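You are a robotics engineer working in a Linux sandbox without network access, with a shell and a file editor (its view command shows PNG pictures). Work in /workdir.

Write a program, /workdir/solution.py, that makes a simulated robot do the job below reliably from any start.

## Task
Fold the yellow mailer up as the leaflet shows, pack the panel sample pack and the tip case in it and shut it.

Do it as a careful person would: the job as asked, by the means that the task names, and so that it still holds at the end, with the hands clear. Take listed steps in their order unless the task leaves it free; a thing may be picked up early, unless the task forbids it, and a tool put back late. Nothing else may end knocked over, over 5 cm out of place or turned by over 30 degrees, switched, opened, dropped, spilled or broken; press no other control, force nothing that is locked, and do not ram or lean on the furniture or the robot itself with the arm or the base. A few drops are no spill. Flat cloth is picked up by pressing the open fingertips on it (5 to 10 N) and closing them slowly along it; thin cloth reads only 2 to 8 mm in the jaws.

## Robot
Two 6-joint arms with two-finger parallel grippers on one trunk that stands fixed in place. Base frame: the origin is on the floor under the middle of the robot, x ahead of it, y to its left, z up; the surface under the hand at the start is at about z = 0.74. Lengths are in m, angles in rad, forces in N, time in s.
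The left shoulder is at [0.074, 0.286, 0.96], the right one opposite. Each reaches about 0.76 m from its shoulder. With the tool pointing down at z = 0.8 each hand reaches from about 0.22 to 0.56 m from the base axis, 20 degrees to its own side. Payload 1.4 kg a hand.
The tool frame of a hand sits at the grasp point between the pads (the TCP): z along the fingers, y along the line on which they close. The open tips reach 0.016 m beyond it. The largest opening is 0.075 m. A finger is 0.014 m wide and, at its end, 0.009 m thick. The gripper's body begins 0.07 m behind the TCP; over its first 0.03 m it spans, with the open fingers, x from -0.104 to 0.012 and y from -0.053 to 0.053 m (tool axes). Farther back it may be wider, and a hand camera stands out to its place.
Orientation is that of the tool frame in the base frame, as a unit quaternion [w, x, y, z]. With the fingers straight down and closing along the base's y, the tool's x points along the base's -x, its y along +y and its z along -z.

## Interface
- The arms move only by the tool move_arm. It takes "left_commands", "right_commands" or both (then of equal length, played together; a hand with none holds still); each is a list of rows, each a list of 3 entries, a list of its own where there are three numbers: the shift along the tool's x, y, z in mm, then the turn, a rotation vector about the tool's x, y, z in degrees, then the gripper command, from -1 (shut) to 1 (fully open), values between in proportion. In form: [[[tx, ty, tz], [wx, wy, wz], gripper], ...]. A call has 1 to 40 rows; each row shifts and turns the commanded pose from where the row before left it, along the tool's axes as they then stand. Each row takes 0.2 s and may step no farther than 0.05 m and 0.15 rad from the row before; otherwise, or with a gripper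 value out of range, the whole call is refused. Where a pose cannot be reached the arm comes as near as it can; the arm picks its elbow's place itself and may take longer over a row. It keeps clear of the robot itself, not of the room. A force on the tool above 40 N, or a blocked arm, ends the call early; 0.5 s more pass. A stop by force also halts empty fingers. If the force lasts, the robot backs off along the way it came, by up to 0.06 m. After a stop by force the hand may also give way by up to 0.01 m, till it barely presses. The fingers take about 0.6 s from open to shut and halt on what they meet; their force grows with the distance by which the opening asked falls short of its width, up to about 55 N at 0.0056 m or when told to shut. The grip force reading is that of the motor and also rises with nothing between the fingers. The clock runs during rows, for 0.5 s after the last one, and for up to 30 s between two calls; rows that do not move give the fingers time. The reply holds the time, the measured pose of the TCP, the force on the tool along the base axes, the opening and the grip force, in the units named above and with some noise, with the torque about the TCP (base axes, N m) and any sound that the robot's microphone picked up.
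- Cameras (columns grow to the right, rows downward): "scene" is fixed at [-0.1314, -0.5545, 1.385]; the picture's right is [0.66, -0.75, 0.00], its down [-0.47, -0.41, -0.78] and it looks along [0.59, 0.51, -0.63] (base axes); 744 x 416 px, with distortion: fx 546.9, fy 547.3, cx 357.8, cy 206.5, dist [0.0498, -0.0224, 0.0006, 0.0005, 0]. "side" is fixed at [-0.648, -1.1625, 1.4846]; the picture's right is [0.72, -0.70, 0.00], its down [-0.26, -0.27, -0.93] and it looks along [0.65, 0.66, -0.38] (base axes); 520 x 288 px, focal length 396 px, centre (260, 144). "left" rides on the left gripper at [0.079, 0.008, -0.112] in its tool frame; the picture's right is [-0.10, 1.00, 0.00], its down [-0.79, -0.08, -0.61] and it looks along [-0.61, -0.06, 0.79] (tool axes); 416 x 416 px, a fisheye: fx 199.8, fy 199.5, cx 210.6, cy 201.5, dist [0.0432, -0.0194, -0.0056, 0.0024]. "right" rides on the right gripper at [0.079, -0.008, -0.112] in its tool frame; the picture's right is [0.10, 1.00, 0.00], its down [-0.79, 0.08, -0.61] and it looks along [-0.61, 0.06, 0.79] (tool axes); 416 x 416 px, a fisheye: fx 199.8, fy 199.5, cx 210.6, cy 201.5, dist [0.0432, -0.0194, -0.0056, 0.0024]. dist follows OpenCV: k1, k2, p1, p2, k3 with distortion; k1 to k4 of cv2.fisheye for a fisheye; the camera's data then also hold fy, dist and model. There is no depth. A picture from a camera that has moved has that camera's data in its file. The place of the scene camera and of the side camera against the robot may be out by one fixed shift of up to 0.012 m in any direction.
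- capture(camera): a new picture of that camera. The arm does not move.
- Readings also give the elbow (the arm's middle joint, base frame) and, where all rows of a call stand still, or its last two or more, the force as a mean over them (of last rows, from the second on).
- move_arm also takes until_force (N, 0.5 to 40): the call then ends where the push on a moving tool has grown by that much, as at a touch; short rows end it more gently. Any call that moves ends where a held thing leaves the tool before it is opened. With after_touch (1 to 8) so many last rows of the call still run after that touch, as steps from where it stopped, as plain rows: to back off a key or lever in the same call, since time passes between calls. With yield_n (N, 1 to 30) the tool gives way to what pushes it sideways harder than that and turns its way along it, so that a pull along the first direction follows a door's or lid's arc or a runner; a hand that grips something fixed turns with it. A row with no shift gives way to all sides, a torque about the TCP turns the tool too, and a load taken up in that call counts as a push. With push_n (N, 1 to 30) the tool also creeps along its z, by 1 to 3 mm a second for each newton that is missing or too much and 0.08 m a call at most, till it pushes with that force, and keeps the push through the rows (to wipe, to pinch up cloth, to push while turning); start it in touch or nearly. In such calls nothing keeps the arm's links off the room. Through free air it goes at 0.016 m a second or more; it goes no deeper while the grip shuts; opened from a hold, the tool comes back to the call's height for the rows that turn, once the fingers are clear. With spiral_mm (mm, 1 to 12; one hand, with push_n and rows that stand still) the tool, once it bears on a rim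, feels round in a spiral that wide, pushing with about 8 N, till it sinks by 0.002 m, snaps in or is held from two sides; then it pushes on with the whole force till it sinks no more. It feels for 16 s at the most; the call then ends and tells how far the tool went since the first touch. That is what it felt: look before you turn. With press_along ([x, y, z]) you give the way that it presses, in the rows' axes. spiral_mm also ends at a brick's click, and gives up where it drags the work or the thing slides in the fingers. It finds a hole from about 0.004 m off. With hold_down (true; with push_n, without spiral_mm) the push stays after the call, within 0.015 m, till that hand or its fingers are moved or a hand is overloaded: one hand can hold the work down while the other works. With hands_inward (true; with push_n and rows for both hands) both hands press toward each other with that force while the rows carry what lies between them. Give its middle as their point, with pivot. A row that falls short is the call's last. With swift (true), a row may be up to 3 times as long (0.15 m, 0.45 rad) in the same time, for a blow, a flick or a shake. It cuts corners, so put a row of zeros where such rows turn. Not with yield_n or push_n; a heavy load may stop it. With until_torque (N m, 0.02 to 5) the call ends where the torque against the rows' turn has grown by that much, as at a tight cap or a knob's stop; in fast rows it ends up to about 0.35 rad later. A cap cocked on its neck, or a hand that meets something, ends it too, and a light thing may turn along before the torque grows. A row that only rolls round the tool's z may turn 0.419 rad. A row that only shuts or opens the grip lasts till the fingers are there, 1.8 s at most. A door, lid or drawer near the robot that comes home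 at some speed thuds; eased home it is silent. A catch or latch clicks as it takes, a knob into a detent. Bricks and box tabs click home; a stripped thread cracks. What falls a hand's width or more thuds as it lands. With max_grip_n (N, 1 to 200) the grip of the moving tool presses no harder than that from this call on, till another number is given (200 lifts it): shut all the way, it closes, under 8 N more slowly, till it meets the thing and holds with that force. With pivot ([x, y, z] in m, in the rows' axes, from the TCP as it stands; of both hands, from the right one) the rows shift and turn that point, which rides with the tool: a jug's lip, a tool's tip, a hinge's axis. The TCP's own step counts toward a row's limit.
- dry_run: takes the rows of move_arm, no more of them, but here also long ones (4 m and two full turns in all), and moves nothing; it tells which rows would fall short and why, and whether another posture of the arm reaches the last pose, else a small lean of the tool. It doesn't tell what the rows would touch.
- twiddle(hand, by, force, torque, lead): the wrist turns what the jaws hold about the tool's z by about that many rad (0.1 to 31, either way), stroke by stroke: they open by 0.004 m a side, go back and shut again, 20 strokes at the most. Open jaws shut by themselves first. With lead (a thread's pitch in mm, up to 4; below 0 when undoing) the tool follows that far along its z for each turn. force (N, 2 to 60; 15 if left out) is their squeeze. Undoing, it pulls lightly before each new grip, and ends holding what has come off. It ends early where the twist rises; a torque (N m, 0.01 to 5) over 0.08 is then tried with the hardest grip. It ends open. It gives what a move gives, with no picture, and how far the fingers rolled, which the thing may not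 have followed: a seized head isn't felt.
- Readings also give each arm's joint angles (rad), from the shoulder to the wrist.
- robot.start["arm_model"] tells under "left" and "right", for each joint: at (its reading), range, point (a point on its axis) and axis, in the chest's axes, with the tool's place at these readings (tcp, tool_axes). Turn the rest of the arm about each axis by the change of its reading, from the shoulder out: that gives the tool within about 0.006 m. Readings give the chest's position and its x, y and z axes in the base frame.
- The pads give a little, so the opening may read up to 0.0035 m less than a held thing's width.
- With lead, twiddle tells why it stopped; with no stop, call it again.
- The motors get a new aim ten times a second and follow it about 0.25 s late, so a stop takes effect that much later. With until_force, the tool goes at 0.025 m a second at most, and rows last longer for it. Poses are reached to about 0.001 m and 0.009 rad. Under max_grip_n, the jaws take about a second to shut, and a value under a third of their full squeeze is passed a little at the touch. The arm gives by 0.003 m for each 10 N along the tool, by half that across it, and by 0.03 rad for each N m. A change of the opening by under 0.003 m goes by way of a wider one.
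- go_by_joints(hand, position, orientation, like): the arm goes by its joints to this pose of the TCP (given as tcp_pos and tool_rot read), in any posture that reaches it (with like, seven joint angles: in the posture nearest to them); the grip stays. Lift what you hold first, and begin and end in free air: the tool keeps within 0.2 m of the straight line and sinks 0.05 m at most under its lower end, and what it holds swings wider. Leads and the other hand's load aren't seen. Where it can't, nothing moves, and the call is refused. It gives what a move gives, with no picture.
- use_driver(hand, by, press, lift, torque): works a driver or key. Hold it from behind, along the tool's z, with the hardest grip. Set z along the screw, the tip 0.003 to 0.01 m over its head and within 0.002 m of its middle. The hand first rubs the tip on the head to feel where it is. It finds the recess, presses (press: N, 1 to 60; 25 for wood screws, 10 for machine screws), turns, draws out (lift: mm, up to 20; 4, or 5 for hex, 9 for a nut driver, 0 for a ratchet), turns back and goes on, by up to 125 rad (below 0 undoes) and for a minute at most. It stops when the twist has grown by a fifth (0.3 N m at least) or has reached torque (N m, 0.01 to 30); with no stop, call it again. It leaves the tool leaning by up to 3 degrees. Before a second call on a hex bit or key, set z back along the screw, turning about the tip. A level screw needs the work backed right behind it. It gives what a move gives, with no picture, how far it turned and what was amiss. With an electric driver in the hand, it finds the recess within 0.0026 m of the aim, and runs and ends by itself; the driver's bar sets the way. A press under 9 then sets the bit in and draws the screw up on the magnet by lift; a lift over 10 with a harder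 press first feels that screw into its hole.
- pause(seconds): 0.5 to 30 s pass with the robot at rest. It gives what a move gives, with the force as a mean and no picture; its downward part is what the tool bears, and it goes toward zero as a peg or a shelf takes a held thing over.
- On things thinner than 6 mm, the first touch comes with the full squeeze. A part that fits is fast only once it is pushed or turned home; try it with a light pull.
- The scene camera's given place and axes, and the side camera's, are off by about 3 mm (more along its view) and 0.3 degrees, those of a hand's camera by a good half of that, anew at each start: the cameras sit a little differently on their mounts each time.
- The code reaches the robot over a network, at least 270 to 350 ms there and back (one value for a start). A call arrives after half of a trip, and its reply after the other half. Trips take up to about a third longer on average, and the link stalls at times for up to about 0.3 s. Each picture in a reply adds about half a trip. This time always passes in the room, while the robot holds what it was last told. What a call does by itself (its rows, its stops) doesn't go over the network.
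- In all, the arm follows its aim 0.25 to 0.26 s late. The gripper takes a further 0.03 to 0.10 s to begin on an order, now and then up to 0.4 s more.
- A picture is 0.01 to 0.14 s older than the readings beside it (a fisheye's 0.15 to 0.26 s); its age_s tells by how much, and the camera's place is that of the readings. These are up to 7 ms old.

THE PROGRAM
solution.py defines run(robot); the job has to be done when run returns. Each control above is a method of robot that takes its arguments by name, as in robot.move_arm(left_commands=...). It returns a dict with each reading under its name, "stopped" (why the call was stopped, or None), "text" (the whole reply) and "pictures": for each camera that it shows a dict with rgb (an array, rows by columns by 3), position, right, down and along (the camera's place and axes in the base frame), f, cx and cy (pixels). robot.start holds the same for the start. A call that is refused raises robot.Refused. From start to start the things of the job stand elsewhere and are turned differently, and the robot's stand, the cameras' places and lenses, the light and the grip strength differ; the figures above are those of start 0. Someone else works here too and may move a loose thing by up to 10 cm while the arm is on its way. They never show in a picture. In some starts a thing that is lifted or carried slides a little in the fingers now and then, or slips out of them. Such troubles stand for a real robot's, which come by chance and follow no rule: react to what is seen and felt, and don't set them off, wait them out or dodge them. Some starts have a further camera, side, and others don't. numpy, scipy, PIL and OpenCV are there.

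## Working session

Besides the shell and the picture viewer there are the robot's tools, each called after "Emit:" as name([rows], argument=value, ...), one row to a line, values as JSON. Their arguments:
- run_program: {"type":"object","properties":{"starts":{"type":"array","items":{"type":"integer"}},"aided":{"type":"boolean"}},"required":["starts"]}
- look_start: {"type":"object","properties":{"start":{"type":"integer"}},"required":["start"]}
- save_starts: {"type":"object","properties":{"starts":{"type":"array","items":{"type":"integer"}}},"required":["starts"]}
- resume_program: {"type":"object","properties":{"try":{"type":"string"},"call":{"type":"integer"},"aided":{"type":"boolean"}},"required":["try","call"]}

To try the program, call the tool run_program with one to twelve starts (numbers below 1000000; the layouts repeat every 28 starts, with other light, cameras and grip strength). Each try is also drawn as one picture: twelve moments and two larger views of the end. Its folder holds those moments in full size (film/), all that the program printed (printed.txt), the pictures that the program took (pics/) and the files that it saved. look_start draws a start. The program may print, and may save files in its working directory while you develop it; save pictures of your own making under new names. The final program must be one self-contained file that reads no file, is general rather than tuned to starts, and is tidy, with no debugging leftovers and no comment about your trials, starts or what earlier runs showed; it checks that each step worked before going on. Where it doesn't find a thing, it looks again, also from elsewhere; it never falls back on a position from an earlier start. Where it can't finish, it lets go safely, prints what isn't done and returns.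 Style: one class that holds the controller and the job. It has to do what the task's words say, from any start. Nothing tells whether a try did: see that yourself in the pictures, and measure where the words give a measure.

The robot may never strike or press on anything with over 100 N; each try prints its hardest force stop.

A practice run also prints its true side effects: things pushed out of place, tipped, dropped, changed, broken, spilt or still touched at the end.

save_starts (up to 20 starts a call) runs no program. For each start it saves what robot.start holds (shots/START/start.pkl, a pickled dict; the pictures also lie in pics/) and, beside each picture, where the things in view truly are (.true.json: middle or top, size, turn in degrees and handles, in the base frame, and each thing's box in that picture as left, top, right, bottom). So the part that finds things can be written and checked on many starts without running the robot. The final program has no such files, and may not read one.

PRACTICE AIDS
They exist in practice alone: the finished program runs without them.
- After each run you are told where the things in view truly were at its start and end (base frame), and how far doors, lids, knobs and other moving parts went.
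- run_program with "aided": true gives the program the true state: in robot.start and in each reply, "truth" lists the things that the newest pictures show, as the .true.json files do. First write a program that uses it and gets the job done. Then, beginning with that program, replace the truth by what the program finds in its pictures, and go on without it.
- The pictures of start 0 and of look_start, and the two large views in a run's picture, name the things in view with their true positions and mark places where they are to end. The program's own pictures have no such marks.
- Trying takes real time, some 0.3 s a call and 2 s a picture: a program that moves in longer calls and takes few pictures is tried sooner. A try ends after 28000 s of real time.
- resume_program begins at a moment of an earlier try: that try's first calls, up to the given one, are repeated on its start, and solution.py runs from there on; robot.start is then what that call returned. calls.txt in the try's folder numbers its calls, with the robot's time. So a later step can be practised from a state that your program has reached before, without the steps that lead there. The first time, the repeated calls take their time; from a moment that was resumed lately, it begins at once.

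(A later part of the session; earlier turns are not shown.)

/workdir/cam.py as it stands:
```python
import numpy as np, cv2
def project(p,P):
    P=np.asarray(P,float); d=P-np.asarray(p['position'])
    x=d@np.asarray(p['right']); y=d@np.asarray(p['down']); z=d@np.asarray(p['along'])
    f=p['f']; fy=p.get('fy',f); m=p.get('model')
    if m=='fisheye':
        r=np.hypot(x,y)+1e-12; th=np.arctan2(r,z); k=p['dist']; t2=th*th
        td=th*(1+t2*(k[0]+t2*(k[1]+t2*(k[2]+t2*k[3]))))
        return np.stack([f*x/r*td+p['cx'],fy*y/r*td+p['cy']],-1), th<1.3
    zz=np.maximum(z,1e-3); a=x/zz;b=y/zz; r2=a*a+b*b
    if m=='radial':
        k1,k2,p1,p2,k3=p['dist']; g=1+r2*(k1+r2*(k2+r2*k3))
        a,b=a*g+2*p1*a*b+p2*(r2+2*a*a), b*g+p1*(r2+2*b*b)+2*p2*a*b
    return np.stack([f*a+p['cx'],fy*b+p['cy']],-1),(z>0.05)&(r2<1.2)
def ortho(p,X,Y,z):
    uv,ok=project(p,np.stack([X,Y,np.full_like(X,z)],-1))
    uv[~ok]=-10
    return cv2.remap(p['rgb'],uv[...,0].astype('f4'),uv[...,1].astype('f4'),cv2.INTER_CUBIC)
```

```bash
cd /workdir && ls && wc -l src/*.py hx.py
```

```text
__pycache__
cal.pkl
cal1.py
cal2.py
cal3.py
cal4.py
cal6.pkl
cam.py
chk.py
dev.py
e1.py
flat.py
geo.py
guard.py
guard2.py
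hand.py
handv.py
hx.py
job.py
last.sh
lib0.py
mask1.py
mk.sh
ov.py
pics
runs
shots
solution.py
src
start0
t1.py
t2.py
tmpl.py
tmpl2.py
v
  134 src/a_head.py
   67 src/b_kin.py
   77 src/c_card.py
  154 src/d_cam.py
   93 src/e_move.py
    7 src/z_tail.py
   63 hx.py
  595 total
```

```bash
cd /workdir && cat src/a_head.py src/b_kin.py
```

```text
"""Fold a roll-end mailer, pack two items in it and shut it, with two arms.

Lengths are in mm and angles in degrees unless a name says otherwise. The box frame sits
on the table under the middle of the mailer's floor, x to its right, y toward its lid.
The right hand works on the side x > 0 and the left hand on the side x < 0.
"""
import re
import time

import cv2
import numpy as np
from scipy import ndimage
from scipy.spatial.transform import Rotation

HAND = {-1: "left", 1: "right"}
JOINTS = [0, 1, 3, 4, 5, 6]
UP = np.array([0.0, 0.0, 1.0])
TIP = 16.0
CARD = 2.7
TABLE_GUESS = 740.0


def mirrored(half):
    return half + [(-x, y) for x, y in half[::-1]]


# Panels of the flat blank: parent, direction away from the crease, place of the crease
# along that direction, outline. A name that ends in + or - tells the side of the box.
PANELS = {
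    "floor": (None, (0, 0), 0, mirrored([(88.2, -54), (88.2, 54)])),
    "front": ("floor", (0, -1), 54, mirrored([(4, -102.5), (9, -106), (11, -112.4), (85, -112.4), (85, -54)])),
    "back": ("floor", (0, 1), 54, mirrored([(85, 54), (85, 113.1)])),
    "lid": ("back", (0, 1), 113.1, mirrored([(77, 113.1), (77, 217.6)])),
    "tuck": ("lid", (0, 1), 217.6,
             mirrored([(72, 217.6), (72, 251), (70.5, 259), (66.2, 265.4), (60, 269.7), (52, 271.2)])),
}
EAR = [(85, 56.8), (131, 57), (134, 60), (134, 96.5), (110, 109.5), (85, 111)]
for _sign, _end in ((1, "+"), (-1, "-")):
    for _name, _parent, _crease, _outline in (
            ("front ear", "front", 85, [(x, -y) for x, y in EAR]),
            ("back ear", "back", 85, EAR),
            ("outer", "floor", 88.2, [(88.2, -55.3), (147.2, -55.3), (147.2, 55.3), (88.2, 55.3)]),
            ("top", "outer" + _end, 147.2, [(147.2, -51), (154.2, -51), (154.2, 51), (147.2, 51)]),
            ("inner", "top" + _end, 154.2,
             [(154.2, -51), (211, -48), (211, -38), (214, -36), (214, -20), (211, -18),
              (211, 18), (214, 20), (214, 36), (211, 38), (211, 48), (154.2, 51)]),
            ("wing", "lid", 77, [(77, 115.5), (95, 122.5), (105, 131), (115, 143), (126.3, 160),
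                                 (126.3, 194.5), (77, 211.8)])):
        PANELS[_name + _end] = (_parent, (_sign, 0), _crease, [(_sign * x, y) for x, y in _outline])
INDEX = {name: i for i, name in enumerate(PANELS)}

# Layout of the estimated state: per arm, joint offsets, joint sag and camera mount; the
# error of the picture in hand; the box's x, y, z and yaw; the angle of every crease.
ARM = {-1: slice(0, 18), 1: slice(18, 36)}
SHOT = slice(36, 42)
BOX = slice(42, 46)
FOLD = 46
ARM_SPREAD = [.02, .015, .015, .03, .03, .04] + [1e-4, .002, .004, .015, .008, 1e-4] + [1.5] * 3 + [.003] * 3
SHOT_SPREAD = [.6] * 3 + [.004] * 3


def turn(vector):
    """Rotation matrix of a rotation vector in radians."""
    angle = np.linalg.norm(vector)
    if angle < 1e-12:
        return np.eye(3)
    x, y, z = np.asarray(vector) / angle
    k = np.array([[0, -z, y], [z, 0, -x], [-y, x, 0]])
    return np.eye(3) + np.sin(angle) * k + (1 - np.cos(angle)) * k @ k


def turn_vector(rotation):
    return Rotation.from_matrix(rotation).as_rotvec()


def frame(rotation=np.eye(3), place=(0, 0, 0)):
    pose = np.eye(4)
    pose[:3, :3], pose[:3, 3] = rotation, place
    return pose


def inverse(pose):
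    return frame(pose[:3, :3].T, -pose[:3, :3].T @ pose[:3, 3])


def apply(pose, points):
    return np.asarray(points, float) @ pose[:3, :3].T + pose[:3, 3]


def planar(x, y, z, yaw):
    return frame(turn(UP * np.radians(yaw)), (x, y, z))


def blend(a, b, share):
    rotation = a[:3, :3] @ turn(share * turn_vector(a[:3, :3].T @ b[:3, :3]))
    return frame(rotation, a[:3, 3] + share * (b[:3, 3] - a[:3, 3]))


def polar(angle):
    return np.array([np.cos(np.radians(angle)), np.sin(np.radians(angle))])


def wrap(angle):
    return (angle + 180) % 360 - 180


def tool(tip, facing, lean=(0, 0), across=0.0):
    """Pose of a hand that points down, with its fingertips at `tip`.

    `facing` is the heading of the side that carries the camera, `lean` tips the wrist toward
    (x, y) by that many degrees, and `across` moves the point meant along the jaws' line.
    """
    rotation = turn(np.cross(UP, np.radians([*lean, 0]))) @ turn(UP * np.radians(facing)) @ np.diag([1., -1, -1])
    return frame(rotation, np.asarray(tip, float) - rotation @ (0, across, TIP))


class Unfinished(Exception):
    """Raised where the job cannot go on."""


class MailerJob:
    def __init__(self, robot):
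        self.robot = robot
        self.reading = robot.start
        self.arms = {side: self.read_arm(robot.start["arm_model"][name]) for side, name in HAND.items()}
        self.command = {side: self.forward(side, self.joints(side)) for side in HAND}
        self.opening = {side: 75.0 for side in HAND}
        self.mounts = {side: [] for side in HAND}
        self.state = np.zeros(FOLD + len(PANELS))
        self.state[BOX] = 350, 0, TABLE_GUESS, -90
        spread = ARM_SPREAD * 2 + SHOT_SPREAD + [100, 100, 8, 50] + [.3] * len(PANELS)
        self.cov = np.diag(np.square(spread))
        self.build_card_model()
        self.setup()

    # ------------------------------------------------------------------ kinematics

    def read_arm(self, model):
        chest = frame(np.array(self.reading["chest axes"]).T, np.array(self.reading["chest position"]) * 1000)
        axes = np.array(model["axis"])[JOINTS] @ chest[:3, :3].T
        hand = frame(Rotation.from_matrix(np.array(model["tool_axes"]).T).as_matrix(), np.array(model["tcp"]) * 1000)
        return {"zero": np.array(model["at"])[JOINTS], "range": np.array(model["range"])[JOINTS],
                "points": apply(chest, np.array(model["point"])[JOINTS] * 1000),
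                "axes": axes / np.linalg.norm(axes, axis=1)[:, None], "hand": chest @ hand}

    def joints(self, side):
        return np.array(self.reading[HAND[side] + "_joint angles"])[JOINTS]

    def chain(self, side, joints):
        """Pose of the TCP, and the points and axes of the joints."""
        arm, pose, points, axes = self.arms[side], np.eye(4), [], []
        for point, axis, angle in zip(arm["points"], arm["axes"], joints - arm["zero"]):
            points.append(pose[:3, :3] @ point + pose[:3, 3])
            axes.append(pose[:3, :3] @ axis)
            rotation = turn(axis * angle)
            pose = pose @ frame(rotation, point - rotation @ point)
        return pose @ arm["hand"], np.array(points), np.array(axes)

    def forward(self, side, joints):
        return self.chain(side, joints)[0]

    def solve(self, side, goal, joints, margin=0.03):
        """Joint angles nearest to a pose, and by how much (about mm) they miss it."""
        low, high = self.arms[side]["range"].T
        miss = np.inf
        for _ in range(40):
            pose, points, axes = self.chain(side, joints)
            error = np.r_[goal[:3, 3] - pose[:3, 3], 200 * turn_vector(goal[:3, :3] @ pose[:3, :3].T)]
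            before, miss = miss, np.linalg.norm(error)
            if miss < 0.02 or abs(before - miss) < 0.01:
                break
            jacobian = np.vstack([np.cross(axes, pose[:3, 3] - points).T, 200 * axes.T])
            step = np.linalg.solve(jacobian.T @ jacobian + 30 * np.eye(6), jacobian.T @ error)
            joints = np.clip(joints + step * min(1, 0.4 / np.abs(step).max()), low + margin, high - margin)
        return joints, miss

    def weight_torques(self, side, joints):
        pose, points, axes = self.chain(side, joints)
        middles = [(points[1] + points[2]) / 2, (points[2] + points[3]) / 2, (points[3] + points[4]) / 2,
                   points[5], apply(pose, (-44, 0, -90))]
        torques = np.zeros(6)
        for link, (mass, middle) in enumerate(zip((1.5, 1.0, .45, .4, .6), middles), 2):
            lever = (middle - points[:link]) / 1000
            torques[:link] -= 9.8 * mass * (axes[:link, 0] * lever[:, 1] - axes[:link, 1] * lever[:, 0])
        return torques

    def joint_error(self, side, torques, state=None):
        """By how much the joints truly stand beyond their readings."""
        arm = (self.state if state is None else state)[ARM[side]]
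        return arm[:6] + arm[6:12] * torques

    def true_pose(self, side):
        joints = self.joints(side)
        return self.forward(side, joints + self.joint_error(side, self.weight_torques(side, joints)))

    def box(self, state=None):
        return planar(*(self.state if state is None else state)[BOX])

    def where(self, side, across=0.0):
        """Place of the fingertips in the box frame."""
        return apply(inverse(self.box()) @ self.true_pose(side), (0, across, TIP))
```

```bash
cd /workdir && cat src/c_card.py src/d_cam.py src/e_move.py src/z_tail.py
```

```text
    # ------------------------------------------------------------------ model of the card

    def build_card_model(self):
        """A map of the blank's panels, samples along their edges and samples of their faces."""
        self.panel_map = np.full((800, 900), -1, np.int16)
        for i, (_, _, _, outline) in enumerate(PANELS.values()):
            cv2.fillPoly(self.panel_map, [np.int32(np.round((np.array(outline) + (225, 120)) * 2))], i)
        outlines = [(i, panel[3]) for i, panel in enumerate(PANELS.values())]
        owners, points, normals = [], [], []
        for i, outline in outlines:
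            corners = np.array(outline, float)
            spin = np.sign(cv2.contourArea(corners.astype("f4"), True))
            for a, b in zip(corners, np.roll(corners, -1, 0)):
                length = np.linalg.norm(b - a)
                count = int(length / 6 + .3)
                for k in range(count):
                    owners.append(i)
                    points.append([*(a + (b - a) * (k + .5) / count), CARD / 2])
                    normals.append([spin * (b - a)[1] / length, -spin * (b - a)[0] / length, 0])
        cut = list(self.panel_at(np.array(points) + np.array(normals)) < 0)
        for x, outward in ((79.3, 1), (83.7, -1), (-79.3, -1), (-83.7, 1)):
            for y in (-35, -29, -23, 23, 29, 35):
                owners.append(0)
                points.append([x, y, CARD / 2])
                normals.append([outward, 0, 0])
                cut.append(True)
        self.edge_owner, self.edge_point = np.array(owners), np.array(points)
        self.edge_normal, self.edge_cut = np.array(normals, float), np.array(cut)
        self.edge_slot = (self.edge_owner == 0) & self.edge_cut & (np.abs(self.edge_point[:, 1]) < 40)
        grid = np.array([(x, y, CARD / 2) for x in np.arange(-204, 205, 17) for y in np.arange(-106, 270, 17)])
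        self.face_point = grid[self.panel_at(grid) >= 0]
        self.face_owner = self.panel_at(self.face_point)

    def panel_at(self, flat):
        column, row = np.int32(np.round((np.clip(flat[..., :2], (-224, -119), (224, 279)) + (225, 120)) * 2)).T
        return self.panel_map[row, column].T

    def panel_frames(self, state):
        """For each panel, the map from the flat blank to the box frame."""
        frames = [np.eye(4)]
        for (parent, way, crease, _), angle in zip(list(PANELS.values())[1:], state[FOLD + 1:]):
            rotation = turn(np.radians(angle) * np.array([way[1], -way[0], 0]))
            pivot = np.array([way[0] * crease, way[1] * crease, CARD / 2])
            frames.append(frames[INDEX[parent]] @ frame(rotation, pivot - rotation @ pivot))
        return np.array(frames)

    @staticmethod
    def folded(frames, owners, flat):
        return np.einsum("nij,nj->ni", frames[owners, :3, :3], flat) + frames[owners, :3, 3]

    def first_hit(self, frames, eye, points, skip):
        """Share of the way from the eye to each point at which the sight line meets card."""
        rotations = frames[:, :3, :3]
        eyes = np.einsum("pji,pj->pi", rotations, eye - frames[:, :3, 3])
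        rays = np.einsum("pji,nj->pni", rotations, points - eye)
        share = (CARD / 2 - eyes[:, None, 2]) / (rays[..., 2] + 1e-9)
        panels = np.arange(len(frames))[:, None]
        meets = (self.panel_at(eyes[:, None] + share[..., None] * rays) == panels) & (share > 0) & (panels != skip)
        return np.where(meets, share, np.inf).min(0)

    def angle(self, name):
        return self.state[FOLD + INDEX[name]]

    def loosen(self, index, spread, value=None):
        """Forget how well one entry of the state is known, and perhaps set it."""
        if value is not None:
            self.state[index] = value
            self.cov[index], self.cov[:, index] = 0, 0
        self.cov[index, index] += spread ** 2

    def expect(self, name, angle, spread):
        self.loosen(FOLD + INDEX[name], spread, angle)

    def box_may_have_moved(self, shift, yaw):
        for offset, spread in ((0, shift), (1, shift), (3, yaw)):
            self.loosen(BOX.start + offset, spread)

    # ------------------------------------------------------------------ pictures

    def snap(self, side):
        return self.make_shot(side, self.robot.capture(camera=HAND[side])["pictures"][HAND[side]])

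    def make_shot(self, side, picture):
        """A hand camera's picture with all that is needed to measure in it."""
        joints = self.joints(side)
        axes = Rotation.from_matrix(np.c_[picture["right"], picture["down"], picture["along"]]).as_matrix()
        self.mounts[side].append(inverse(self.forward(side, joints)) @ frame(axes, np.array(picture["position"]) * 1000))
        rgb = picture["rgb"].astype("f4")
        shot = {"side": side, "joints": joints, "torques": self.weight_torques(side, joints), "rgb": rgb,
                "lens": picture, "mount": self.mount(side), "error": np.zeros(6)}
        shot["hidden"] = self.robot_mask(shot)
        chroma = np.minimum(rgb[..., 0], rgb[..., 1]) - rgb[..., 2]
        shot["card"] = (chroma > .3 * rgb.max(2) + 6) & (rgb[..., 0] > rgb[..., 1])
        shot["yellow"] = cv2.GaussianBlur(chroma, (0, 0), .6) / (np.median(chroma[shot["card"]]) if shot["card"].any() else 100)
        return shot

    def mount(self, side):
        mounts = np.array(self.mounts[side])
        return frame(Rotation.from_matrix(mounts[:, :3, :3]).mean().as_matrix(), mounts[:, :3, 3].mean(0))

    def camera(self, shot, state=None, error=None):
        """True pose of a picture's camera in the base frame."""
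        state = self.state if state is None else state
        side = shot["side"]
        hand = self.forward(side, shot["joints"] + self.joint_error(side, shot["torques"], state))
        error = state[ARM[side]][12:] + (shot["error"] if error is None else error)
        return hand @ shot["mount"] @ frame(turn(error[3:]), error[:3])

    @staticmethod
    def project(shot, points):
        """Pixels of points given in the camera's frame."""
        lens = shot["lens"]
        radius = np.hypot(points[..., 0], points[..., 1]) + 1e-9
        theta = np.minimum(np.arctan2(radius, points[..., 2]), 1.35)
        scale = theta * np.polyval([*lens["dist"][::-1], 1], theta ** 2) / radius
        return points[..., :2] * scale[..., None] * (lens["f"], lens["fy"]) + (lens["cx"], lens["cy"])

    @staticmethod
    def lookup(image, pixels):
        column = np.clip(np.rint(pixels[..., 0]), 0, image.shape[1] - 1).astype(int)
        return image[np.clip(np.rint(pixels[..., 1]), 0, image.shape[0] - 1).astype(int), column]

    @staticmethod
    def hand_parts(side, opening):
        """Corners of the convex parts of a hand, in its tool frame."""
        def slabs(*levels):
            return np.array([(x, y, z) for xs, ys, z in levels for x in xs for y in ys], float)
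        parts = []
        for sign in (1, -1):
            near, mid, far = (sign * (opening / 2 + np.array([0, t])) for t in (5, 17, 23))
            parts.append(slabs(((-7, 6), near, TIP), ((-45, 10), mid, -35)))
            parts.append(slabs(((-45, 10), mid, -35), ((-85, 12), far, -68)))
        parts.append(slabs(((-104, 12), (-53, 53), -70), ((-104, 12), (-53, 53), -100)))
        parts.append(slabs(((-76, -12), (-32, 32), -100), ((-76, -12), (-32, 32), -215)))
        lens = (-8 * side - 14, -8 * side + 14)
        parts.append(slabs(((-20, 96), lens, -105), ((-20, 96), lens, -138)))
        return parts

    def robot_mask(self, shot):
        """Pixels that show the robot's hands or lie outside the lens's circle."""
        side, (rows, columns) = shot["side"], shot["rgb"].shape[:2]
        mask = np.ones((rows, columns), "u1")
        cv2.circle(mask, (columns // 2, rows // 2), int(.54 * rows), 0, -1)
        cv2.rectangle(mask, (0, 0), (columns - 1, rows - 1), 1, 3)
        width = {s: self.reading[HAND[s] + "_gripper_width"] * 1000 for s in HAND}
        parts = [apply(inverse(shot["mount"]), part) for part in self.hand_parts(side, width[side])[:6]]
        view, points = inverse(self.camera(shot)), self.chain(-side, self.joints(-side))[1]
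        parts += [apply(view @ self.true_pose(-side), part) for part in self.hand_parts(-side, width[-side])]
        ball = np.vstack([np.eye(3), -np.eye(3)]) * 48
        parts += [apply(view, np.vstack([points[k] + ball, points[k + 1] + ball])) for k in (1, 2, 3, 4)]
        for part in parts:
            dense = np.vstack([(part[:, None] * t + part[None] * (1 - t)).reshape(-1, 3) for t in (0, .25, .5)])
            dense = dense[dense[:, 2] > .2 * np.linalg.norm(dense, axis=1)]
            if len(dense):
                cv2.fillConvexPoly(mask, cv2.convexHull(np.int32(self.project(shot, dense))), 1)
        return cv2.dilate(mask, np.ones((5, 5), "u1")) > 0

    # ------------------------------------------------------------------ fitting the card to pictures

    def seen_edges(self, shot, state, error=None):
        """The edge samples that a picture should show: panels, flat places, pixels, outward normals."""
        view = inverse(self.camera(shot, state, error)) @ self.box(state)
        eye, frames, owners = inverse(view)[:3, 3], self.panel_frames(state), self.edge_owner
        rotations = frames[owners, :3, :3]
        sight = eye - self.folded(frames, owners, self.edge_point)
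        distance = np.linalg.norm(sight, axis=1)
        sight = np.einsum("nji,nj->ni", rotations, sight / distance[:, None])
        flat = self.edge_point + np.sign(sight[:, 2:]) * UP * CARD / 2
        points = self.folded(frames, owners, flat)
        outward = np.einsum("nij,nj->ni", rotations, self.edge_normal)
        along = np.cross(rotations[:, :, 2], outward)
        pixels = self.project(shot, apply(view, points))
        tangent = self.project(shot, apply(view, points + .1 * along)) - pixels
        normal = np.c_[-tangent[:, 1], tangent[:, 0]] / (np.linalg.norm(tangent, axis=1)[:, None] + 1e-9)
        normal *= np.sign(((self.project(shot, apply(view, points + .1 * outward)) - pixels) * normal).sum(1))[:, None]
        covered = self.first_hit(frames, eye, points - outward, owners) < 1
        backed = np.isfinite(self.first_hit(frames, eye, points + 3 * outward, owners))
        dark_rim = self.edge_cut & ((self.edge_normal * sight).sum(1) * CARD * shot["lens"]["f"] / distance > .8)
        good = ~covered & (~backed | dark_rim | self.edge_slot) & (np.abs(sight[:, 2]) > .13)
        good &= ~self.lookup(shot["hidden"], pixels) & (points[:, 2] > -1)
        return owners[good], flat[good], pixels[good], normal[good]

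    def edge_strength(self, shot, pixels, normals, reach):
        """Offsets along the normals, and how sharply the yellow ends at each of them."""
        offsets = np.arange(-reach - 1, reach + 1.01, .5)
        line = (pixels[:, None] + offsets[None, :, None] * normals[:, None]).astype("f4")
        yellow = cv2.remap(shot["yellow"], line[..., 0], line[..., 1], cv2.INTER_LINEAR)
        drop = (yellow[:, :-4] - yellow[:, 4:]) * (yellow[:, :-4] > .35)
        return offsets[2:-2], np.where(self.lookup(shot["hidden"], line[:, 2:-2]), 0, drop)

    def fit(self, shot):
        """Update the state from the card's edges in a picture. Gives the share of edges found."""
        for index, spread in zip(range(SHOT.start, SHOT.stop), SHOT_SPREAD):
            self.loosen(index, spread, 0)
        free = np.r_[ARM[shot["side"]], SHOT, BOX, FOLD + 1:len(self.state)]
        spreads, prior = np.sqrt(np.diag(self.cov)), np.linalg.inv(self.cov)
        state, information, found = self.state.copy(), prior, 0.0
        for widest in (20, 14, 10, 7, 5, 3, 3):
            owners, flat, pixels, normals = self.seen_edges(shot, state, state[SHOT])
            if len(owners) < 12:
                return 0.0
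            jacobian = np.zeros((len(owners), len(state)))
            points = self.folded(self.panel_frames(state), owners, flat)
            view = inverse(self.camera(shot, state, state[SHOT])) @ self.box(state)
            for index in free:
                nudged, step = state.copy(), 1e-3 * spreads[index]
                nudged[index] += step
                if index > FOLD:
                    moved = apply(view, self.folded(self.panel_frames(nudged), owners, flat))
                else:
                    moved = apply(inverse(self.camera(shot, nudged, nudged[SHOT])) @ self.box(nudged), points)
                jacobian[:, index] = ((self.project(shot, moved) - pixels) * normals).sum(1) / step
            reach = np.clip(2 + 3 * np.sqrt(((jacobian @ self.cov) * jacobian).sum(1)), 3, widest)
            offsets, drop = self.edge_strength(shot, pixels, normals, widest)
            weighted = np.minimum(drop, .3 + .3 * drop) * np.maximum(1 - .6 * (offsets / reach[:, None]) ** 2, 0)
            weighted[np.abs(offsets) > reach[:, None]] = 0
            best = np.clip(weighted.argmax(1), 2, len(offsets) - 3)[:, None] + np.arange(-2, 3)
            near = np.maximum(np.take_along_axis(drop, best, 1), 0) ** 3 + 1e-9
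            miss, strong = (near * offsets[best]).sum(1) / near.sum(1), weighted.max(1) > .1
            change = np.zeros(len(state))
            for _ in range(5):
                weights = strong / (1 + ((miss - jacobian @ change) / np.maximum(.7, reach / 4)) ** 2) / 1.5 ** 2
                information = prior + (jacobian.T * weights) @ jacobian
                change = np.linalg.solve(information, jacobian.T @ (weights * miss) + prior @ (self.state - state))
            state += change
            found = np.mean(strong & (np.abs(miss - jacobian @ change) < 1.2))
        if found > .5:
            cov = np.linalg.inv(information)
            self.state, self.cov, shot["error"] = state, (cov + cov.T) / 2, state[SHOT].copy()
        return found

    # ------------------------------------------------------------------ moving

    def at(self, tip, facing, lean=(0, 0), across=0.0):
        """A hand's pose in the base frame, from its pose at the box."""
        return self.box() @ tool(tip, facing, lean, across)

    def posture(self, side, goal, margin=0.03):
        """Joint angles for a pose, tried from the present ones and from each side of the wrist's roll."""
        now, offset = self.joints(side), goal[:3, 3] - self.arms[side]["points"][0]
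        best = self.solve(side, goal, now, margin)
        for roll in (0, -1.6, 1.6):
            if best[1] > 1:
                seed = np.array([np.arctan2(offset[1], offset[0]), .9, 1.4, 1, 1.57, roll])
                best = min(best, self.solve(side, goal, seed, margin), key=lambda found: found[1])
        return best

    def aim(self, side, goal):
        """The pose to command so that the hand truly comes to the goal."""
        joints = self.posture(side, goal, -.05)[0]
        read = joints - self.joint_error(side, self.weight_torques(side, joints))
        return self.forward(side, read) @ inverse(self.forward(side, joints)) @ goal

    def rebase(self, side):
        """Take the measured pose for the commanded one; right only while the hand is free."""
        self.command[side] = self.forward(side, self.joints(side))

    def play(self, paths, **options):
        """Run lists of (commanded pose, opening), one a hand. Gives why it stopped early, or None."""
        length = max(len(path) for path in paths.values())
        paths = {side: path + path[-1:] * (length - len(path)) for side, path in paths.items()}
        for first in range(0, length, 40):
            rows = {}
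            for side, path in paths.items():
                rows[HAND[side] + "_commands"] = []
                for pose, self.opening[side] in path[first:first + 40]:
                    step, self.command[side] = inverse(self.command[side]) @ pose, pose
                    rows[HAND[side] + "_commands"].append([
                        step[:3, 3].tolist(), np.degrees(turn_vector(step[:3, :3])).tolist(),
                        float(np.clip(self.opening[side] / 37.5 - 1, -1, 1))])
            self.reading = self.robot.move_arm(**rows, **options)
            trouble = self.reading["stopped"] or next((k for k in self.reading if "out of reach" in k), None)
            if trouble:
                for side in paths:
                    self.rebase(side)
                return trouble
        return None

    def line(self, side, goals, step=10.0, opening=None):
        """Rows through the goals in straight lines. A goal may come with an opening of its own."""
        path, pose, width = [], self.command[side], self.opening[side] if opening is None else opening
        for goal in goals:
            goal, wanted = goal if isinstance(goal, tuple) else (goal, width)
            target = self.aim(side, goal)
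            change = inverse(pose) @ target
            count = max(1, int(np.ceil(max(np.linalg.norm(change[:3, 3]) / step,
                                           np.linalg.norm(turn_vector(change[:3, :3])) / .11))))
            path += [(blend(pose, target, k / count), width + (wanted - width) * k / count) for k in range(1, count + 1)]
            pose, width = target, wanted
        return path

    def move(self, side, *goals, step=10.0, opening=None, **options):
        return self.play({side: self.line(side, goals, step, opening)}, **options)

    def sweep(self, side, goals, opening=None):
        """Rows through the goals by the joints, for long moves in free air."""
        path, joints = [], self.joints(side)
        self.rebase(side)
        for goal in goals:
            target, start = self.posture(side, self.aim(side, goal))[0], joints
            for count in range(1, 80):
                poses = [self.forward(side, start + (target - start) * k / count) for k in range(count + 1)]
                steps = [inverse(a) @ b for a, b in zip(poses, poses[1:])]
                if all(np.linalg.norm(s[:3, 3]) < 36 and np.trace(s[:3, :3]) > 1 + 2 * np.cos(.13) for s in steps):
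                    break
            path += [(pose, self.opening[side] if opening is None else opening) for pose in poses[1:] + poses[-1:]]
            joints = target
        return path

    def travel(self, side, *goals, opening=None):
        return self.play({side: self.sweep(side, goals, opening)})

    def settle(self, side, goal, tolerance=1.0):
        """In free air, correct what the soft joints have left over."""
        for _ in range(3):
            self.rebase(side)
            if np.linalg.norm(apply(self.true_pose(side), (0, 0, TIP)) - apply(goal, (0, 0, TIP))) < tolerance:
                break
            self.move(side, goal)
        self.rebase(side)

    def wait(self, seconds):
        self.reading = self.robot.pause(seconds=seconds)

    def setup(self):
        pass


def run(robot):
    MailerJob(robot).run()
```

```bash
cd /workdir && cat hx.py solution.py t2.py last.sh mk.sh
```

```text
"dev harness"
import sys,pickle,glob,copy,types,os
sys.path.insert(0,'/workdir')
from job import *
np.set_printoptions(suppress=True,precision=1,linewidth=200)
NAME={'front wall':'front','back wall':'back','lid':'lid','tuck flap':'tuck'}
for s_,e_ in (('left','-'),('right','+')):
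    for a_,b_ in {'front ear':'front ear','back ear':'back ear','outer wall':'outer','wall top':'top','inner wall':'inner','lid wing':'wing'}.items(): NAME[s_+' '+a_]=b_+e_
SH=lambda n:n.replace('front ear','fe').replace('back ear','be').replace('front','F').replace('back','B').replace('outer','o').replace('inner','i').replace('top','t').replace('wing','w')
class Spy:
    def __init__(s,robot,n0=0):
        s.robot=robot; s.start=robot.start; s.Refused=robot.Refused; s.n=n0; s.ang={}; s.things={}; s.fresh=set(); s.see(robot.start)
    def see(s,r):
        if 'truth' not in r: return
        s.fresh=set()
        for t in r['truth']:
            s.things[t['name']]=t
            if 'now' in t and t['name'][14:] in NAME: s.ang[NAME[t['name'][14:]]]=t['now']; s.fresh.add(NAME[t['name'][14:]])
    def __getattr__(s,k):
        f=getattr(s.robot,k)
        def g(**kw):
            r=f(**kw); s.n+=1; s.see(r)
            if k!='dry_run':
                if r.get('stopped') and 'until_force' not in kw: print('  STOP#%d'%s.n,r['stopped'][:110])
                for a,b in r.items():
                    if 'out of reach' in a: print('  SHORT#%d'%s.n,a[:5],str(b)[-110:])
                    if 'sound' in a or 'heard' in a: print('  #%d'%s.n,a,str(b)[:70])
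            return r
        return g
class Dev(MailerJob):
    def __init__(s,robot,run=None,mark=None):
        s.shots=[]; s.marks={}
        if run is None: super().__init__(Spy(robot)); return
        s.marks=pickle.load(open(glob.glob(f'/workdir/runs/{run}*/marks.pkl')[0],'rb')); m=copy.deepcopy(s.marks[mark])
        s.__dict__.update(m['d']); s.robot=Spy(robot,m['n']); s.robot.ang={**m['ang'],**s.robot.ang}; s.robot.things={**m['things'],**s.robot.things}
        if 't' in robot.start: s.reading=robot.start
        s.build_card_model()
    def core(s): return {k:v for k,v in s.__dict__.items() if k not in ('robot','shots','marks','panel_map')}
    def mark(s,name):
        d=s.core(); d['reading']={k:v for k,v in s.reading.items() if k!='pictures'}
        s.marks[name]=copy.deepcopy(dict(d=d,n=s.robot.n,ang=s.robot.ang,things=s.robot.things)); print(f'== {name} call {s.robot.n} t {s.reading["t"]:.0f}'); s.save()
    def save(s): pickle.dump(s.marks,open('marks.pkl','wb')); pickle.dump(s.shots,open('shots.pkl','wb'))
    def make_shot(s,side,p):
        s.shots.append(dict(side=side,p=p,reading={k:v for k,v in s.reading.items() if k not in('pictures','truth')},state=s.state.copy(),cov=s.cov.copy(),ang=dict(s.robot.ang),fresh=set(s.robot.fresh),things=dict(s.robot.things),n=s.robot.n,arms=s.arms,mounts=copy.deepcopy(s.mounts)))
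        return super().make_shot(side,p)
    def truebox(s):
        t=s.robot.things['yellow mailer']; return np.array([t['centre'][0]*1000,t['centre'][1]*1000,740,t['yaw']])
    def cheat(s,shift=2.,ang=1.5):
        "predict from the truth"
        b=s.truebox()
        for i,sp in ((0,shift),(1,shift),(3,1.)): s.loosen(BOX.start+i,sp,b[i])
        for n,a in s.robot.ang.items(): s.expect(n,a,ang if abs(a)>1 else .3)
    def tell(s,tag='',side=None,across=0):
        o=f'{tag} #{s.robot.n}'
        if side:
            z=(inverse(s.box())@s.true_pose(side))[:3,2]
            o+=f" tip{s.where(side,across).round(0).astype(int)} ln{np.degrees(np.arctan2(-z[:2],-z[2])).round().astype(int)} F{(s.box()[:3,:3].T@np.array(s.reading[HAND[side]+'_ft_force'])).round().astype(int)}"
        if 'yellow mailer' in s.robot.things:
            b=s.truebox(); d=b-s.state[BOX]; d[3]=wrap(d[3]); d[:2]=s.box()[:2,:2].T@d[:2]; tl=s.robot.things['yellow mailer']['tilt']
            if np.abs(d[[0,1,3]]).max()>2.5 or tl: o+=f' dB{d[[0,1,3]].round().astype(int)} tilt{tl}'
            o+=' '+' '.join(f'{SH(k)}={v:.0f}' for k,v in s.robot.ang.items() if abs(v)>=1.5 and abs(v-getattr(s,'told',{}).get(k,0))>=1)
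            s.told=dict(s.robot.ang)
        print(o)
import sys; sys.path.insert(0,'/workdir')
from hx import *
def run(robot):
  d=Dev(robot,'031','surveyed')
  try:
    for f,l in ((-130,(0,-20)),(40,(15,0)),(-45,(10,-10))):
        d.travel(1,d.at((20,35,70),f,l)); d.fit(d.snap(1))
    print(d.state[BOX]-d.truebox())
    d.mark('cal')
    for k,(op,pn,sh,f) in enumerate(((1,3,-1,-90),(75,5,1,0),(10,1,-1,0))):
        d.travel(1,d.at((0,35,40),f),opening=op); g=d.at((0,35,5),f); d.move(1,g); d.settle(1,g)
        d.move(1,*[g]*8,push_n=pn); d.tell('press',1)
        for x in (30,60,90):
            d.move(1,d.at((x*sh,35,5),f),step=5,push_n=pn); d.tell('drag',1)
        d.rebase(1); p=d.where(1); d.move(1,d.at((p[0],p[1],60),f)); d.box_may_have_moved(20,5); s=d.snap(1); d.cheat(); d.fit(s); d.tell('up',1)
  finally: d.save()
from hx import *
from scipy.optimize import least_squares
np.set_printoptions(precision=1)
SH_=[s for r in sys.argv[1:] for s in pickle.load(open(glob.glob(f'runs/{r}*/shots.pkl')[0],'rb'))]
L=pickle.load(open('runs/007_start6/log.pkl','rb')); j=MailerJob(types.SimpleNamespace(start=L[0][1])); j.arms=SH_[0]['arms']; cov0=j.cov.copy()
D={1:[],-1:[]}
for S in SH_:
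    j.reading=S['reading']; t=S['things']['yellow mailer']; side=S['side']; j.mounts=SH_[-1]['mounts']
    j.state=S['state'].copy(); j.cov=cov0.copy()
    b=np.array([t['centre'][0]*1000,t['centre'][1]*1000,740,t['yaw']]); j.state[BOX]=b; j.state[:36]=0
    for i in range(4): j.cov[BOX.start+i,BOX.start+i]=1e-4
    s=j.make_shot(side,S['p']); f=j.fit(s); C=j.camera(s)@inverse(s['mount']); M=j.forward(side,s['joints'])
    D[side].append((s['joints'],s['torques'],C)); print(side,round(f,2),(s['joints']*57.3).round(),'dp',(C-M)[:3,3],'dR',np.degrees(turn_vector(C[:3,:3]@M[:3,:3].T)))
for side in D:
    sig=np.array(ARM_SPREAD)*2
    def res(y):
        R=[]
        for q,tq,C in D[side]:
            G=j.forward(side,q+y[:6]+y[6:12]*tq)@frame(turn(y[15:18]),y[12:15]); R.append(np.r_[(C-G)[:3,3],turn_vector(C[:3,:3]@G[:3,:3].T)/.005])
        return np.r_[np.ravel(R),y/sig]
    r=least_squares(res,np.zeros(18),x_scale=sig); print(side,r.x/np.array(ARM_SPREAD),np.sqrt((r.fun[:-18].reshape(-1,6)**2).mean(0)))
#!/bin/bash
# print the part of the latest run's log that the tool reply cuts off
f=$(ls -d /workdir/runs/* | tail -1)/printed.txt; n=$(stat -c %s $f); if [ $n -gt 1900 ]; then head -c $((n-1700)) $f | cut -c1-${1:-170}; fi; echo; date
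#!/bin/bash
cat /workdir/src/*.py > /workdir/job.py
```

View /workdir/start0/pics/000_scene.png

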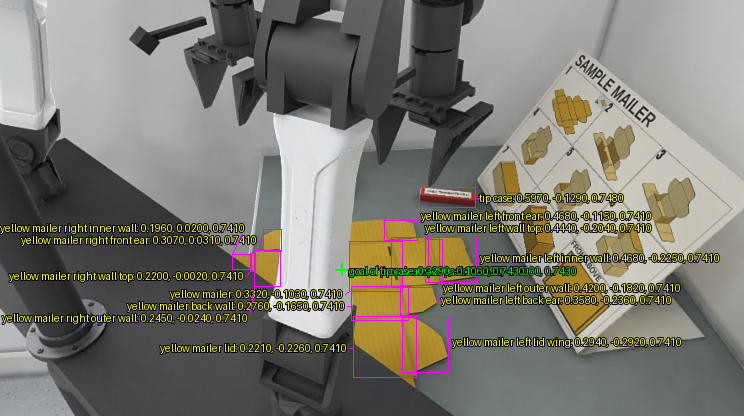

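```bash
cd /workdir && cat ov.py | head -50; python ov.py 0 2 3 9 14 23 && ls runs | tail -8
```

```text
import sys; from dev import *
from cam import ortho
res=0.003
xs=np.arange(0.95,-0.05,-res); ys=np.arange(0.55,-0.65,-res)
X,Y=np.meshgrid(xs,ys,indexing='ij')
tiles=[]
for n in map(int,sys.argv[1:]):
    S=pickle.load(open(f'shots/{n}/start.pkl','rb')); P=S['pictures']
    acc=np.zeros(X.shape+(3,)); best=np.zeros(X.shape)
    for c in ('left','right','scene'):
        p=P[c]; uv,ok=project(p,np.stack([X,Y,np.full_like(X,.74)],-1)); H,W=p['rgb'].shape[:2]
        ok&=(uv[...,0]>1)&(uv[...,0]<W-2)&(uv[...,1]>1)&(uv[...,1]<H-2)
        im=ortho(p,X,Y,.74)
        if c!='scene':
            m=handmask(p,c,0.075); ok&=~m[np.clip(uv[...,1],0,H-1).astype(int),np.clip(uv[...,0],0,W-1).astype(int)]
        d=np.hypot(X-p['position'][0],Y-p['position'][1]); w=ok/(0.2+d)*(0.01 if c=='scene' else 1)
        acc[w>best]=im[w>best]; best=np.maximum(best,w)
    im=acc.astype('u1').copy()
    px=lambda x,y:(int((0.55-y)/res),int((0.95-x)/res))
    for x in (0.2,0.4,0.6,0.8): cv2.line(im,px(x,.55),px(x,-.65),(0,255,255),1)
    for y in (-.4,-.2,0,.2,.4): cv2.line(im,px(.95,y),px(-.05,y),(0,255,255) if y else (255,0,255),1)
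    cv2.putText(im,str(n),(5,25),0,0.9,(255,0,0),2); tiles.append(im)
while len(tiles)%5: tiles.append(tiles[0]*0)
cv2.imwrite('v/a.png',np.vstack([np.hstack(tiles[i:i+5]) for i in range(0,len(tiles),5)])[...,::-1])
025_start6
026_start6
027_start6
028_start6
029_start6
030_start6
031_start9
032_start9
```

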